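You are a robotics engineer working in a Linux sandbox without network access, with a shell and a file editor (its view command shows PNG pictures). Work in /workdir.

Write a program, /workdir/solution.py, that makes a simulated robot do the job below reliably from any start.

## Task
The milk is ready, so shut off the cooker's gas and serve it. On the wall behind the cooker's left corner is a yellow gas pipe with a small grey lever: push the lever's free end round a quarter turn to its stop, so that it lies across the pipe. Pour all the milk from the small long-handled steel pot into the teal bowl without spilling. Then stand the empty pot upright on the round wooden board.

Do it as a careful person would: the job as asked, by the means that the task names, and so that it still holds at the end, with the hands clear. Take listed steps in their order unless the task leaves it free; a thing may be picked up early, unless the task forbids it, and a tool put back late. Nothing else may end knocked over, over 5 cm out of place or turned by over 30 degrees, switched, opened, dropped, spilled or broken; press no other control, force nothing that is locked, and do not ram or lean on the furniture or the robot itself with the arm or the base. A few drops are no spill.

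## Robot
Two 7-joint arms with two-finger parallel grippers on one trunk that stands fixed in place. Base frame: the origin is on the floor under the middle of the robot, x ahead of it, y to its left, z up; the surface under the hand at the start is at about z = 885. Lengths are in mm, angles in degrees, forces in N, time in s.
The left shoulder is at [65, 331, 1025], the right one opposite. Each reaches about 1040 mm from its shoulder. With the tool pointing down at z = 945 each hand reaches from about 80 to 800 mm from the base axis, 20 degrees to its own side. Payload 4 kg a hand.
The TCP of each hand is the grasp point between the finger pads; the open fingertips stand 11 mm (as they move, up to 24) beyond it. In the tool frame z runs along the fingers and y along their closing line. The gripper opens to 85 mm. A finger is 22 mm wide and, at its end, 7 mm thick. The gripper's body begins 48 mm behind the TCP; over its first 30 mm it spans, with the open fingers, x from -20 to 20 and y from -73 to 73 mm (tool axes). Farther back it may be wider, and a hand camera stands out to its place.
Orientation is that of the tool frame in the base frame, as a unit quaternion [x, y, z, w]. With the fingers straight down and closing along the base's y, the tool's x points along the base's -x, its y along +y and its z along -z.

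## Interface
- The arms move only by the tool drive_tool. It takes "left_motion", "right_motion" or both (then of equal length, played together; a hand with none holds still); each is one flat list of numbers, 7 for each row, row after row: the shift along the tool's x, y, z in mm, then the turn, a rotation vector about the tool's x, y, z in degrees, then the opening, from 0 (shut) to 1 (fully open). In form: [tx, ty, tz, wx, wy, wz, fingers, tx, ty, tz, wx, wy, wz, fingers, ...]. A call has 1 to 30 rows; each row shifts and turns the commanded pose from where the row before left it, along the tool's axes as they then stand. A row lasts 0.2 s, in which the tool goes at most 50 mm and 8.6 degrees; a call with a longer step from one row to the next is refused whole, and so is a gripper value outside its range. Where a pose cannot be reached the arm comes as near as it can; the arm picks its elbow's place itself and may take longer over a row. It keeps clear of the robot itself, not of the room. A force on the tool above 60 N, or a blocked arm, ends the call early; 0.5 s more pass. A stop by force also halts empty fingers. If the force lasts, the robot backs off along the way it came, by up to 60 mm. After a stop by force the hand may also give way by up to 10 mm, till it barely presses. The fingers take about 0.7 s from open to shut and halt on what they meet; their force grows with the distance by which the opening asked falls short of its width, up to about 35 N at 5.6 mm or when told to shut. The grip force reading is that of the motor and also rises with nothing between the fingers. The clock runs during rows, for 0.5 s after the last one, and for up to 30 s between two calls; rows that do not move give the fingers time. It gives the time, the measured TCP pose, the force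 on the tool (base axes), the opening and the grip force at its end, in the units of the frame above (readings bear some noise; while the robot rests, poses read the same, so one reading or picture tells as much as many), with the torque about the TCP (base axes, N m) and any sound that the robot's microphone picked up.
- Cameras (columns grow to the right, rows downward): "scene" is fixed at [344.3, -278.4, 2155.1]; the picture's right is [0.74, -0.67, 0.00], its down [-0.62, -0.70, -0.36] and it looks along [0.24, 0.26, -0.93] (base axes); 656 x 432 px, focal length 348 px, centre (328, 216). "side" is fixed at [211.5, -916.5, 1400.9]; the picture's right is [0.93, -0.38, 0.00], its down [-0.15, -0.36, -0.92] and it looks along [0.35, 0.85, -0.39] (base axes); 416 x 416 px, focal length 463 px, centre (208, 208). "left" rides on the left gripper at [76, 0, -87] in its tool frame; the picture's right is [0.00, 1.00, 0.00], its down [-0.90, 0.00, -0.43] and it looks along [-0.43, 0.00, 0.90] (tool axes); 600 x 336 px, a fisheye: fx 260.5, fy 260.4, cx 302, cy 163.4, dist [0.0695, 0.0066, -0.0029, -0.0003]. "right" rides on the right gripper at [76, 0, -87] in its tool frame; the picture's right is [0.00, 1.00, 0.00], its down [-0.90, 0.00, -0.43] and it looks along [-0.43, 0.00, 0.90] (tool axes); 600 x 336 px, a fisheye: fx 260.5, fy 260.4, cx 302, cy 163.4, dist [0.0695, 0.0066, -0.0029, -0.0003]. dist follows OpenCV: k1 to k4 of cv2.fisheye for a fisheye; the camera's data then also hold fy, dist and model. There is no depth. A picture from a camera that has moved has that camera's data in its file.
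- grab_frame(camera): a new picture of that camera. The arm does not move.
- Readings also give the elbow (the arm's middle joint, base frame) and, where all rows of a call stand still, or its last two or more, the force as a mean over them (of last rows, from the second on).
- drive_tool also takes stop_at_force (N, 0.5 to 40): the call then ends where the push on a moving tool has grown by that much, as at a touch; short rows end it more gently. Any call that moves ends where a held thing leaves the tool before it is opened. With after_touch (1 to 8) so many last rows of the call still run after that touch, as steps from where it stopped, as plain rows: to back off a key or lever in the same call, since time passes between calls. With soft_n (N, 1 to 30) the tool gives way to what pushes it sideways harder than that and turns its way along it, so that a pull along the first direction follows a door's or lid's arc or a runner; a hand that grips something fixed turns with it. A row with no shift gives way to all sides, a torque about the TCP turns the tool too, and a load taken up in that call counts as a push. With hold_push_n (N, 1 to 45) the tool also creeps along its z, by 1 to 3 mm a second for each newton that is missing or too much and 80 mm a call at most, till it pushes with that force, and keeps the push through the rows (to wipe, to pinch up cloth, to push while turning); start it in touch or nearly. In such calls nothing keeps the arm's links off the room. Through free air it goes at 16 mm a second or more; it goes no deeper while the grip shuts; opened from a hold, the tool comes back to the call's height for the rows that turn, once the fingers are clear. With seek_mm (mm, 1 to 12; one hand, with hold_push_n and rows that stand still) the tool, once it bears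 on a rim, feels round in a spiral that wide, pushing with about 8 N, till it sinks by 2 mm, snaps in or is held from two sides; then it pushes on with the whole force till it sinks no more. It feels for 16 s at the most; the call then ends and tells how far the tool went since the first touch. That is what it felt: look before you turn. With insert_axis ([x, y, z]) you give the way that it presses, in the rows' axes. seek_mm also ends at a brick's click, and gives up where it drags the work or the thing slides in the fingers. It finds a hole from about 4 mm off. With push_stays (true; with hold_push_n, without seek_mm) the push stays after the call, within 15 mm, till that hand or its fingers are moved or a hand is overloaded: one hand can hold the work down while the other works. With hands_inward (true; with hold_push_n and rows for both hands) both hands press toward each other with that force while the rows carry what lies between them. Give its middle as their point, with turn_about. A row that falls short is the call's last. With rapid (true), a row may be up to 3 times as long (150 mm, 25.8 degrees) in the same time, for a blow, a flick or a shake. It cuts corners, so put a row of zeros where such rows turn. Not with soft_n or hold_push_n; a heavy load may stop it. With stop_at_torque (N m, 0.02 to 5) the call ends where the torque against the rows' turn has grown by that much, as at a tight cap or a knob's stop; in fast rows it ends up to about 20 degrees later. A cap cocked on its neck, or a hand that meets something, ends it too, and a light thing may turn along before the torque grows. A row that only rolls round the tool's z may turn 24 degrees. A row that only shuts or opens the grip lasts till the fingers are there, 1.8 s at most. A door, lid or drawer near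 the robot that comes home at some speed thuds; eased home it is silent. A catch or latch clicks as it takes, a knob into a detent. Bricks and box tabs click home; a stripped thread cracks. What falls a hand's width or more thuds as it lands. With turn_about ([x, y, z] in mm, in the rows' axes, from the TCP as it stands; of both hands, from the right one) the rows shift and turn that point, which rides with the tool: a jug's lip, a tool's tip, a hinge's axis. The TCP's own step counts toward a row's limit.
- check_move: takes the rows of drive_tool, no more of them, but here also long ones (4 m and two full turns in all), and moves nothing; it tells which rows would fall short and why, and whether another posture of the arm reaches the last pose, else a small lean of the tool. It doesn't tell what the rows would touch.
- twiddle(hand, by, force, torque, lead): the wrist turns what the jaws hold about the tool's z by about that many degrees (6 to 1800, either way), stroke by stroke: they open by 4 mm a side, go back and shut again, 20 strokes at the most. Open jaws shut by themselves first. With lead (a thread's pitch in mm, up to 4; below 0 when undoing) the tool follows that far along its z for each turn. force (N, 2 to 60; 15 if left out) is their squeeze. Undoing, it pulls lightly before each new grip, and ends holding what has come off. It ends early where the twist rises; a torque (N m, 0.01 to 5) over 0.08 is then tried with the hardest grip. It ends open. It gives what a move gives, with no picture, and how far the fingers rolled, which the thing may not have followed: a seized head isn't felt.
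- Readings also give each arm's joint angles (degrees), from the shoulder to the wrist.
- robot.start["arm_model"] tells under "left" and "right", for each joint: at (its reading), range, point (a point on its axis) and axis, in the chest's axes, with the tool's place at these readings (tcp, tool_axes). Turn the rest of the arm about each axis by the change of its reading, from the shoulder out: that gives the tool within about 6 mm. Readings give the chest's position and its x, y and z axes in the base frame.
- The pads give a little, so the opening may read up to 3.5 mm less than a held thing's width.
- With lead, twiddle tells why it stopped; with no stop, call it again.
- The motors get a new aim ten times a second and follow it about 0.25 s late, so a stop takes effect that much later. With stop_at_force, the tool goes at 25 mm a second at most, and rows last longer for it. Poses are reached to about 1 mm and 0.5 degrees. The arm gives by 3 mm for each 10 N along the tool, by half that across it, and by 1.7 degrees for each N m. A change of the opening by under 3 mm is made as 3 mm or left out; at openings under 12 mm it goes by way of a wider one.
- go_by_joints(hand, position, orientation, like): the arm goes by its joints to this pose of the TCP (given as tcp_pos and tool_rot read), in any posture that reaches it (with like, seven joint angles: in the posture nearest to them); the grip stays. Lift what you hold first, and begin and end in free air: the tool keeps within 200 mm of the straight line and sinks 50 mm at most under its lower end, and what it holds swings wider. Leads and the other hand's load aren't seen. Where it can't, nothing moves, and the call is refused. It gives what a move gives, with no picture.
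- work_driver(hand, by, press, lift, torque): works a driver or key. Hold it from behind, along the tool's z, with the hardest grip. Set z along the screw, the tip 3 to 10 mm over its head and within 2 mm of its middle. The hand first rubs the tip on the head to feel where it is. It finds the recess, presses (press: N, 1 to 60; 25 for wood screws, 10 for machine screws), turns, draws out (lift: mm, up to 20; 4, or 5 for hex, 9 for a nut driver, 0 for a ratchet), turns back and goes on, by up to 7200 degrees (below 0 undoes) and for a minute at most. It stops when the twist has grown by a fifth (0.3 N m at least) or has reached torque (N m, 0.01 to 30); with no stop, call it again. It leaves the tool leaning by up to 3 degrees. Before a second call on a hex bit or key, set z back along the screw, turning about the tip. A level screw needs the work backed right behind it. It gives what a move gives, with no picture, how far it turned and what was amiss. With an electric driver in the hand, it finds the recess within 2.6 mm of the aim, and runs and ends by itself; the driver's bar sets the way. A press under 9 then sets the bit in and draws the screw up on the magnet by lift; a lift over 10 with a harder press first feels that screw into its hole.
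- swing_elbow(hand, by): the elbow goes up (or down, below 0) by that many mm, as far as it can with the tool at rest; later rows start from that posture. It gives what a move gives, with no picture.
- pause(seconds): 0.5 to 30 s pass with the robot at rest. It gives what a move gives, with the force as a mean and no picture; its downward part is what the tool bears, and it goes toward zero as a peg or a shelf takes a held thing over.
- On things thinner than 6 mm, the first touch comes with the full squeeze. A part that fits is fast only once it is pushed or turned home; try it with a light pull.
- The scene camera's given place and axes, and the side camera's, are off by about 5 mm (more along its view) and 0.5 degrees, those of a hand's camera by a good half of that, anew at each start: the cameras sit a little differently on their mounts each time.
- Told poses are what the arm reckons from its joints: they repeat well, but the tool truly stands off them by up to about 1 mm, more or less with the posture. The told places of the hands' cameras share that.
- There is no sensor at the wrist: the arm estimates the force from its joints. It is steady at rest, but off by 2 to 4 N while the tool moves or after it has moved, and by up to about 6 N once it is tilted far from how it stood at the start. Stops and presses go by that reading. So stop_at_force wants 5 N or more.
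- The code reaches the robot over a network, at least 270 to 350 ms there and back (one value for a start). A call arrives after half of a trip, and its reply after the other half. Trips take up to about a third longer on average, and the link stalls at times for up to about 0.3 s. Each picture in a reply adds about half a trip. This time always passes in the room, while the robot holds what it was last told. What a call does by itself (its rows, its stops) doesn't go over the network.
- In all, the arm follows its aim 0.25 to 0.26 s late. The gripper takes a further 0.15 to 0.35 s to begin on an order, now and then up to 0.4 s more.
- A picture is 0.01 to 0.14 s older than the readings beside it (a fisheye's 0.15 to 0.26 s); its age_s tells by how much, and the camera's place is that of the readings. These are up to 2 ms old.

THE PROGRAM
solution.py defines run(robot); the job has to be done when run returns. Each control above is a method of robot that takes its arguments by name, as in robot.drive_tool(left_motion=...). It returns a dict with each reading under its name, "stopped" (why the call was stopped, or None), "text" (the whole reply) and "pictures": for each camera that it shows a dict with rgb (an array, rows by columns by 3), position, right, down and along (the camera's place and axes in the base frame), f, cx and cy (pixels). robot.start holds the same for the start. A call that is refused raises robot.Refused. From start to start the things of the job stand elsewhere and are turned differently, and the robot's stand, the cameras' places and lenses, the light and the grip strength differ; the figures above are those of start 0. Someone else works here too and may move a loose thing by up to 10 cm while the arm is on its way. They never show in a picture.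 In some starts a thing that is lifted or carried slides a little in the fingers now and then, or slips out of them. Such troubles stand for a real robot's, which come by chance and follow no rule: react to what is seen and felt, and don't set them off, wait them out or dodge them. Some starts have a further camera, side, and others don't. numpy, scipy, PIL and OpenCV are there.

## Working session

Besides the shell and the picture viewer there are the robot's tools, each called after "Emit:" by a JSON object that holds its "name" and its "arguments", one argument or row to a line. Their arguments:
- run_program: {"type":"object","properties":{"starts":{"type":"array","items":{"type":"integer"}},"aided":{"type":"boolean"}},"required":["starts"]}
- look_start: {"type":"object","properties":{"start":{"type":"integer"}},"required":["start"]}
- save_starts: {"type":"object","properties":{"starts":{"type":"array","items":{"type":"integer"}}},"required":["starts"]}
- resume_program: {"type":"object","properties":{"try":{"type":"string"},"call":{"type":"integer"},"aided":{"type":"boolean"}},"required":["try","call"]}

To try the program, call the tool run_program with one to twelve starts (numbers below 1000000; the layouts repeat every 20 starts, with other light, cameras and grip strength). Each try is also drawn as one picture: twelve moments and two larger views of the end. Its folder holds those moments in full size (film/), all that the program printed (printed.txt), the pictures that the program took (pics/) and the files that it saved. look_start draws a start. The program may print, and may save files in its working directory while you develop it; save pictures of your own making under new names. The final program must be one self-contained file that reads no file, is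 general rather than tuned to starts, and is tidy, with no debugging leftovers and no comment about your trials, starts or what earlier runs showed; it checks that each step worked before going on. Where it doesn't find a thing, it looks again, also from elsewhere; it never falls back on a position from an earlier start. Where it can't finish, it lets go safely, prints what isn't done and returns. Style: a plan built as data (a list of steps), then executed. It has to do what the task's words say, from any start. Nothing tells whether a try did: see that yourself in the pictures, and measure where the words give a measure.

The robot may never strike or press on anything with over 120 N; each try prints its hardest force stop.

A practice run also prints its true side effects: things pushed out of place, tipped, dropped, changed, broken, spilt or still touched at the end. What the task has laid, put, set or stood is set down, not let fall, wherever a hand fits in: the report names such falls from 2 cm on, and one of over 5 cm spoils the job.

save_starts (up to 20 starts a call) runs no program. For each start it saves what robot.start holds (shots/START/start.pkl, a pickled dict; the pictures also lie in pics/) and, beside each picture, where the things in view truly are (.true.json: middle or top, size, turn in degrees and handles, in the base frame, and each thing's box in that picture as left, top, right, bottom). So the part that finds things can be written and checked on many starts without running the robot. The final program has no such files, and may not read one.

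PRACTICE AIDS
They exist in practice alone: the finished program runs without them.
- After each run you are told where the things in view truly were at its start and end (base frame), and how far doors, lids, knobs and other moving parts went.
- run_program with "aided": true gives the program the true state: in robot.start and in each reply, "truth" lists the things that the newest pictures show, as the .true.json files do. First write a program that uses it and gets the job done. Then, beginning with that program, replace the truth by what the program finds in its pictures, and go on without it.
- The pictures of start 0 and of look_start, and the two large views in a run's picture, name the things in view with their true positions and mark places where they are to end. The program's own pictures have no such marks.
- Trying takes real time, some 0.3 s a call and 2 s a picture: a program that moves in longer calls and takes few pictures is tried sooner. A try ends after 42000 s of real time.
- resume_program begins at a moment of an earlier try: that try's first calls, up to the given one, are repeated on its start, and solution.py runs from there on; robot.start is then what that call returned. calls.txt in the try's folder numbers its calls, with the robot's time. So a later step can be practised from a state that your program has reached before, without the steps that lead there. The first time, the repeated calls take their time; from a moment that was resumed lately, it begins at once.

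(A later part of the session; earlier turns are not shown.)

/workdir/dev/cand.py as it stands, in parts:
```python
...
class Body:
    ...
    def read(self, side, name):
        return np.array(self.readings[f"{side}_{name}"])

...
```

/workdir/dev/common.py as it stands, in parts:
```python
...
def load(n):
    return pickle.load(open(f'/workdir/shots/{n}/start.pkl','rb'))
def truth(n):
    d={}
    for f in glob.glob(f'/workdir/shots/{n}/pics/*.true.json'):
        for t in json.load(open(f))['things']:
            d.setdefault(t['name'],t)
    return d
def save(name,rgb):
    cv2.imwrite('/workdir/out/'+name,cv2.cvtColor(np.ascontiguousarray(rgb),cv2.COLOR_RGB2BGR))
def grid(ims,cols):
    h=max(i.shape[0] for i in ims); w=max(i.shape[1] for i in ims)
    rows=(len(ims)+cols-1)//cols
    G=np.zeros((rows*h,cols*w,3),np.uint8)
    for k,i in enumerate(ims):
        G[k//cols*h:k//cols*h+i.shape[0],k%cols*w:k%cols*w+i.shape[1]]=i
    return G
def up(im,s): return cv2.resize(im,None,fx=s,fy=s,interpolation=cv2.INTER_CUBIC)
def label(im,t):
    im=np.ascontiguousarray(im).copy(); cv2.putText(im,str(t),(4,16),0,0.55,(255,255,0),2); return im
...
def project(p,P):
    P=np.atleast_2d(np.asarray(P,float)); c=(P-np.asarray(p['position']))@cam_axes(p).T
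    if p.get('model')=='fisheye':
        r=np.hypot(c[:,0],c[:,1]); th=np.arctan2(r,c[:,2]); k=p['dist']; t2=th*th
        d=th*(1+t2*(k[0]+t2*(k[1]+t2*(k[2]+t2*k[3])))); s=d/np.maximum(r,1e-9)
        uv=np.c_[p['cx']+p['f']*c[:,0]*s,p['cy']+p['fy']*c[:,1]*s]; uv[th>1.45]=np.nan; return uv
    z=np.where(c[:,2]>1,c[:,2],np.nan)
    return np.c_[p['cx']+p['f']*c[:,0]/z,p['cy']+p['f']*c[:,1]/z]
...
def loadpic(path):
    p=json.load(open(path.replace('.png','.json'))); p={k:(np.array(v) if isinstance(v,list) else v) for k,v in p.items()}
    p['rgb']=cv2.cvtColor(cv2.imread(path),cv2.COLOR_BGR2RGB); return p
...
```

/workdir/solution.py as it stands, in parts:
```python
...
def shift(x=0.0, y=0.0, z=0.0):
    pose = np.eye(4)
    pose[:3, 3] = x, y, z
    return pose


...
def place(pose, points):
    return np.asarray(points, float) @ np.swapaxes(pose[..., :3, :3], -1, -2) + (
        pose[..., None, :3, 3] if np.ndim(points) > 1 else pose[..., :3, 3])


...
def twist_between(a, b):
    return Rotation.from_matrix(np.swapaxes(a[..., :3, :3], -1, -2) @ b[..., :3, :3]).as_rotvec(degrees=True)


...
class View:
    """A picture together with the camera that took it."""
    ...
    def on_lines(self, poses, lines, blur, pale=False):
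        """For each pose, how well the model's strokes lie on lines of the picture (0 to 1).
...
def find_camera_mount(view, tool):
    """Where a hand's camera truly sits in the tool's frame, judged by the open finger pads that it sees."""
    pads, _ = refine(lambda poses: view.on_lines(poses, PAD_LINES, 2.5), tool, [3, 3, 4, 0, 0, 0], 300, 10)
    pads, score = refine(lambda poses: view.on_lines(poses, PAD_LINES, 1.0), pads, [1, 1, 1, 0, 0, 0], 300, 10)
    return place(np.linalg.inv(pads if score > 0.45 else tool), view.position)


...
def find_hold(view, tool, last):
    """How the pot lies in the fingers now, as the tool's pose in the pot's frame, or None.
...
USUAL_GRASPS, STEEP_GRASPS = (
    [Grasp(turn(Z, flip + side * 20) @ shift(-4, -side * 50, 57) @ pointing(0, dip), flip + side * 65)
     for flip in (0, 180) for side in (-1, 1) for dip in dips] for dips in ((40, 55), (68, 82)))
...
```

View /workdir/out/end.png

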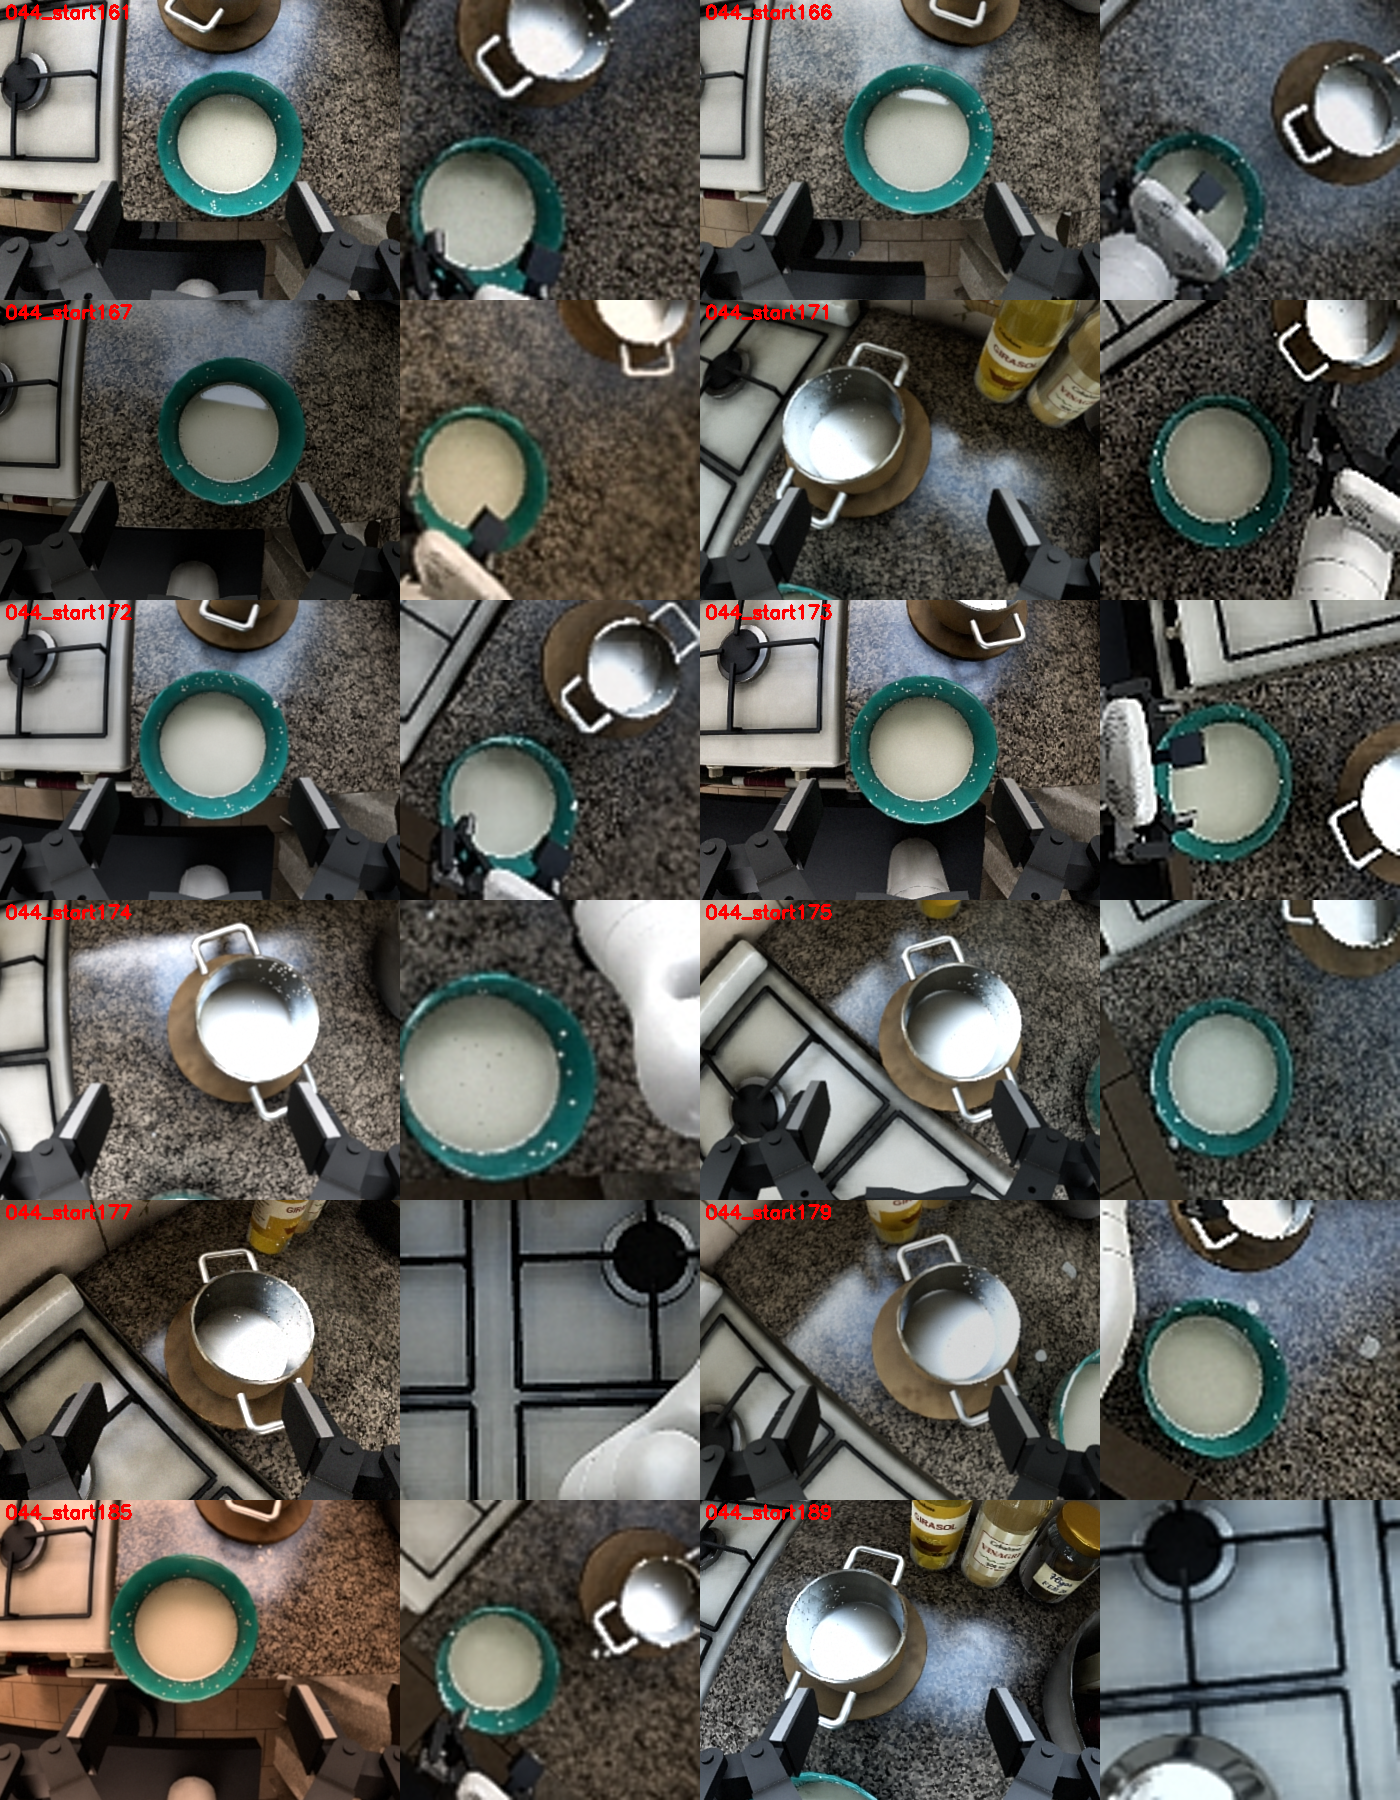

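View /workdir/out/pots.png

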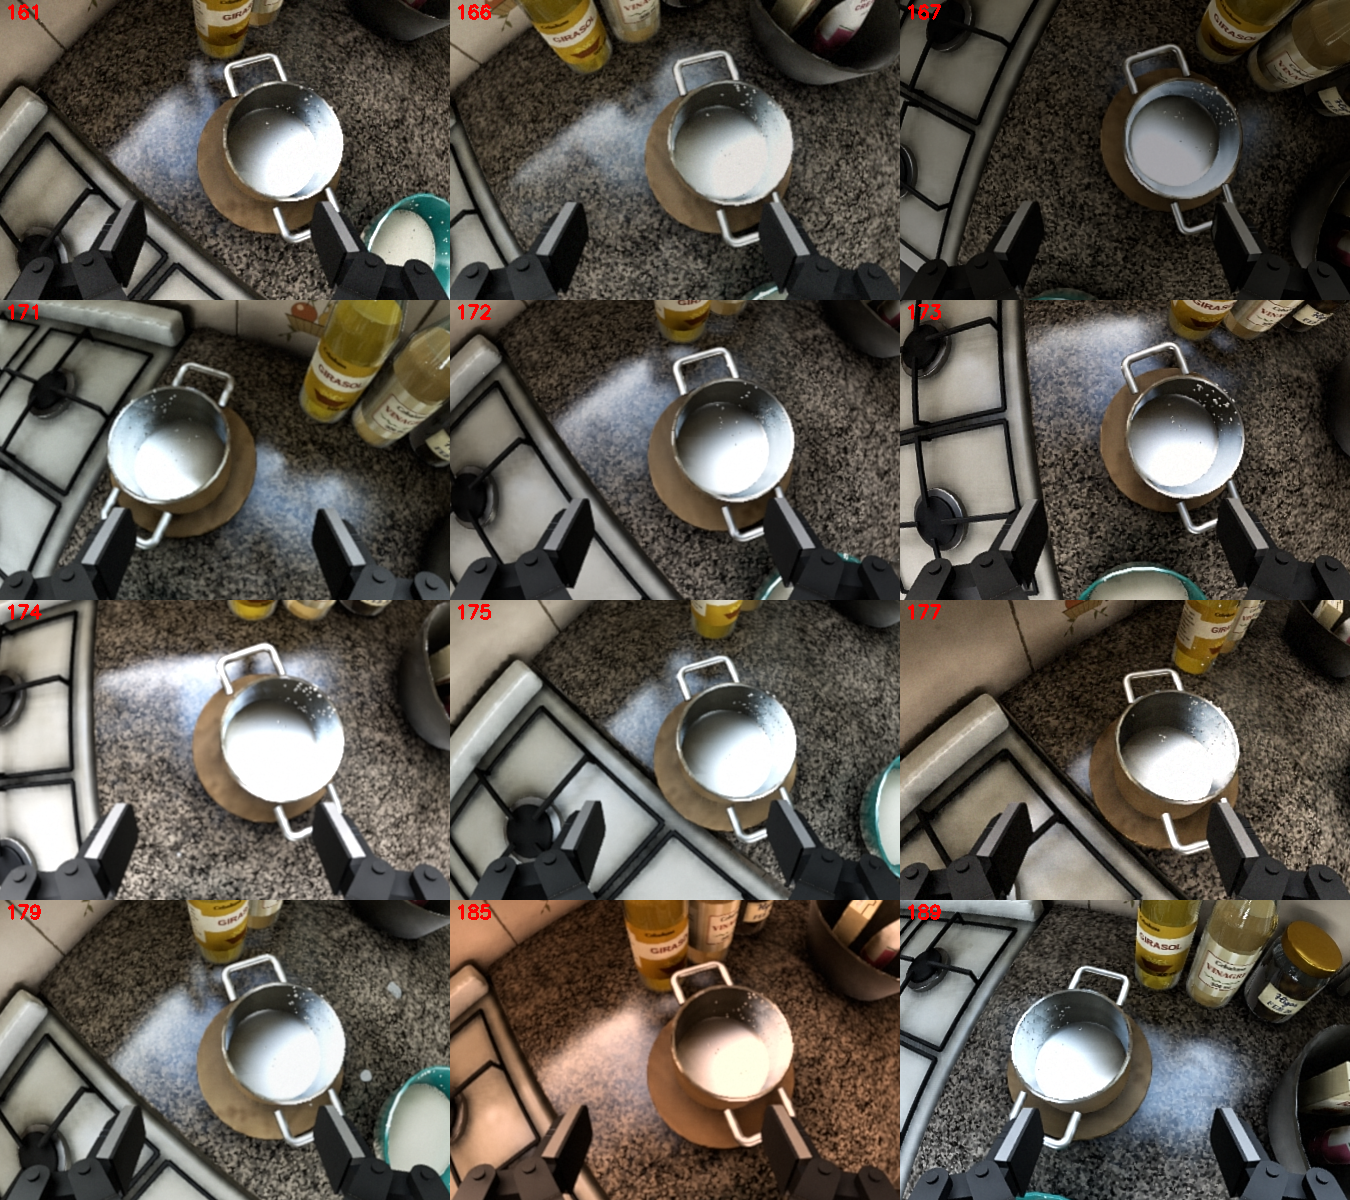

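```bash
cd /workdir/dev; cat > t_last.py <<'E'
import sys,glob,re,importlib.util,numpy as np
from common import *
spec=importlib.util.spec_from_file_location('S','../solution.py'); S=importlib.util.module_from_spec(spec); spec.loader.exec_module(S)
s0=load(0)
T0=S.shift(*s0['right_tcp_pos']); T0[:3,:3]=S.Rotation.from_quat(s0['right_tool_rot']).as_matrix()
def campose(p):
    C=S.shift(*p['position']); C[:3,:3]=S.Rotation.from_matrix(np.array([p['right'],p['down'],p['along']]).T).as_matrix(); return C
CAM=np.linalg.inv(T0)@campose(s0['pictures']['right'])
tool=lambda p: campose(p)@np.linalg.inv(CAM)
tiles=[]
for d in sorted(glob.glob('/workdir/runs/044_*')):
    n=int(d[-3:]); b=truth(n%20)['bowl']; b=np.array(b.get('middle') or b.get('top'))
    p=loadpic(sorted(glob.glob(d+'/pics/*_scene.png'))[-1]); u,v=project(p,b)[0].astype(int)
    tiles.append(label(up(np.pad(p['rgb'],((80,80),(80,80),(0,0)))[v+20:v+140,u+20:u+140],3),n))
    fs=sorted(glob.glob(d+'/pics/*_right.png')); p0=loadpic(fs[0]); mount=S.find_camera_mount(S.View(p0),tool(p0))
    first=last=None; out=[]
    for f in fs[2:]:
        p=loadpic(f); T=tool(p); v=S.View(p,S.shift(*(S.place(T,mount)-p['position'])))
        if first is None:
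            if T[2,3]>985: continue
            G=max(S.USUAL_GRASPS[:4],key=lambda g:v.on_lines((T@np.linalg.inv(g.hold))[None],S.POT_LINES,3)[0])
            first=last=S.find_hold(v,T,G.hold); continue
        h=S.find_hold(v,T,last)
        if h is None: out.append('-'); continue
        last=h; out.append(f'{np.linalg.norm(S.twist_between(first,h)):.0f}')
    print(n,' '.join(out))
save('o.png',grid(tiles,4))
E
python3 t_last.py
```

```text
/workdir/dev/t_last.py:13: RuntimeWarning: invalid value encountered in cast
  p=loadpic(sorted(glob.glob(d+'/pics/*_scene.png'))[-1]); u,v=project(p,b)[0].astype(int)
Traceback (most recent call last):
  File "/workdir/dev/t_last.py", line 14, in <module>
    tiles.append(label(up(np.pad(p['rgb'],((80,80),(80,80),(0,0)))[v+20:v+140,u+20:u+140],3),n))
                       ~~^^^^^^^^^^^^^^^^^^^^^^^^^^^^^^^^^^^^^^^^^^^^^^^^^^^^^^^^^^^^^^^^^^^
  File "/workdir/dev/common.py", line 19, in up
    def up(im,s): return cv2.resize(im,None,fx=s,fy=s,interpolation=cv2.INTER_CUBIC)
                         ~~~~~~~~~~^^^^^^^^^^^^^^^^^^^^^^^^^^^^^^^^^^^^^^^^^^^^^^^^^
cv2.error: OpenCV(4.12.0) /io/opencv/modules/imgproc/src/resize.cpp:4208: error: (-215:Assertion failed) !ssize.empty() in function 'resize'
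```

View /workdir/out/o.png

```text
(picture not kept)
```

```bash
cd /workdir/dev; python3 - <<'E'
s=open('t_last.py').read()
s=s.replace("b=truth(n%20)['bowl']; b=np.array(b.get('middle') or b.get('top'))","b=np.array([*B[n],922.])")
s=s.replace("tiles=[]","tiles=[]\nB={161:(369,-368),166:(421,-433),167:(341,-376),171:(461,-375),172:(336,-338),173:(274,-330),174:(350,-300),175:(409,-391),177:(461,-414),179:(310,-406),185:(378,-330),189:(523,-492)}")
s=s.replace("save('o.png'","save('bowls.png'")
open('t_last.py','w').write(s)
E
python3 t_last.py
```

```text
161 1 1 0 2 3 1 1 1 - - - -
166 0 3 2 3 3 1 1 1 - - - -
167 8 8 10 13 13 13 13 12 - - - -
171 3 2 10 10 11 10 10 10 - - -
172 1 1 4 4 4 5 5 5 - - - -
173 1 7 12 11 11 11 12 13 - - - -
174 2 3 7 3 3 5 5 5 - - -
175 1 4 3 4 4 3 2 3 - - -
177 0 1 1 4 4 4 4 4 - - -
179 1 3 3 4 4 1 1 2 - - -
185 3 4 10 11 11 11 11 11 11 - - - -
189 5 6 6 6 6 6 6 6 - - -
```

View /workdir/out/bowls.png

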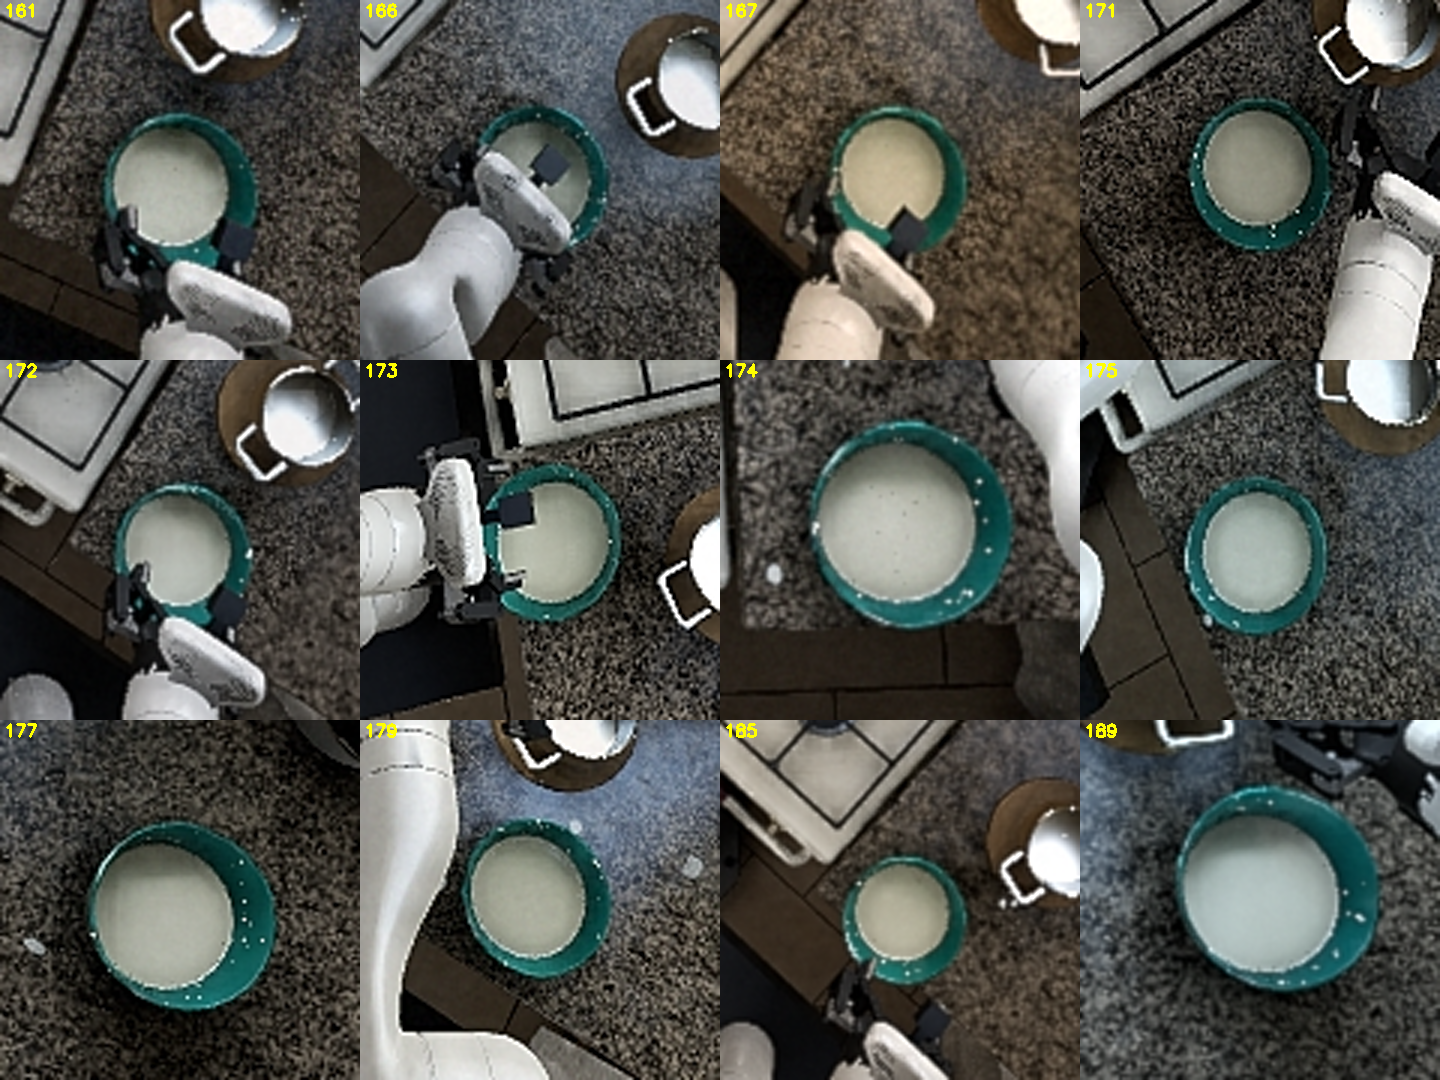

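```bash
cd /workdir; cmp solution.py dev/final_044.py && echo unchanged; grep -nE 'open\(|import |time\.|truth' solution.py
```

```text
unchanged
6:from collections import namedtuple
8:import cv2
9:import numpy as np
10:from scipy import ndimage
11:from scipy.optimize import minimize
12:from scipy.spatial.transform import Rotation
```

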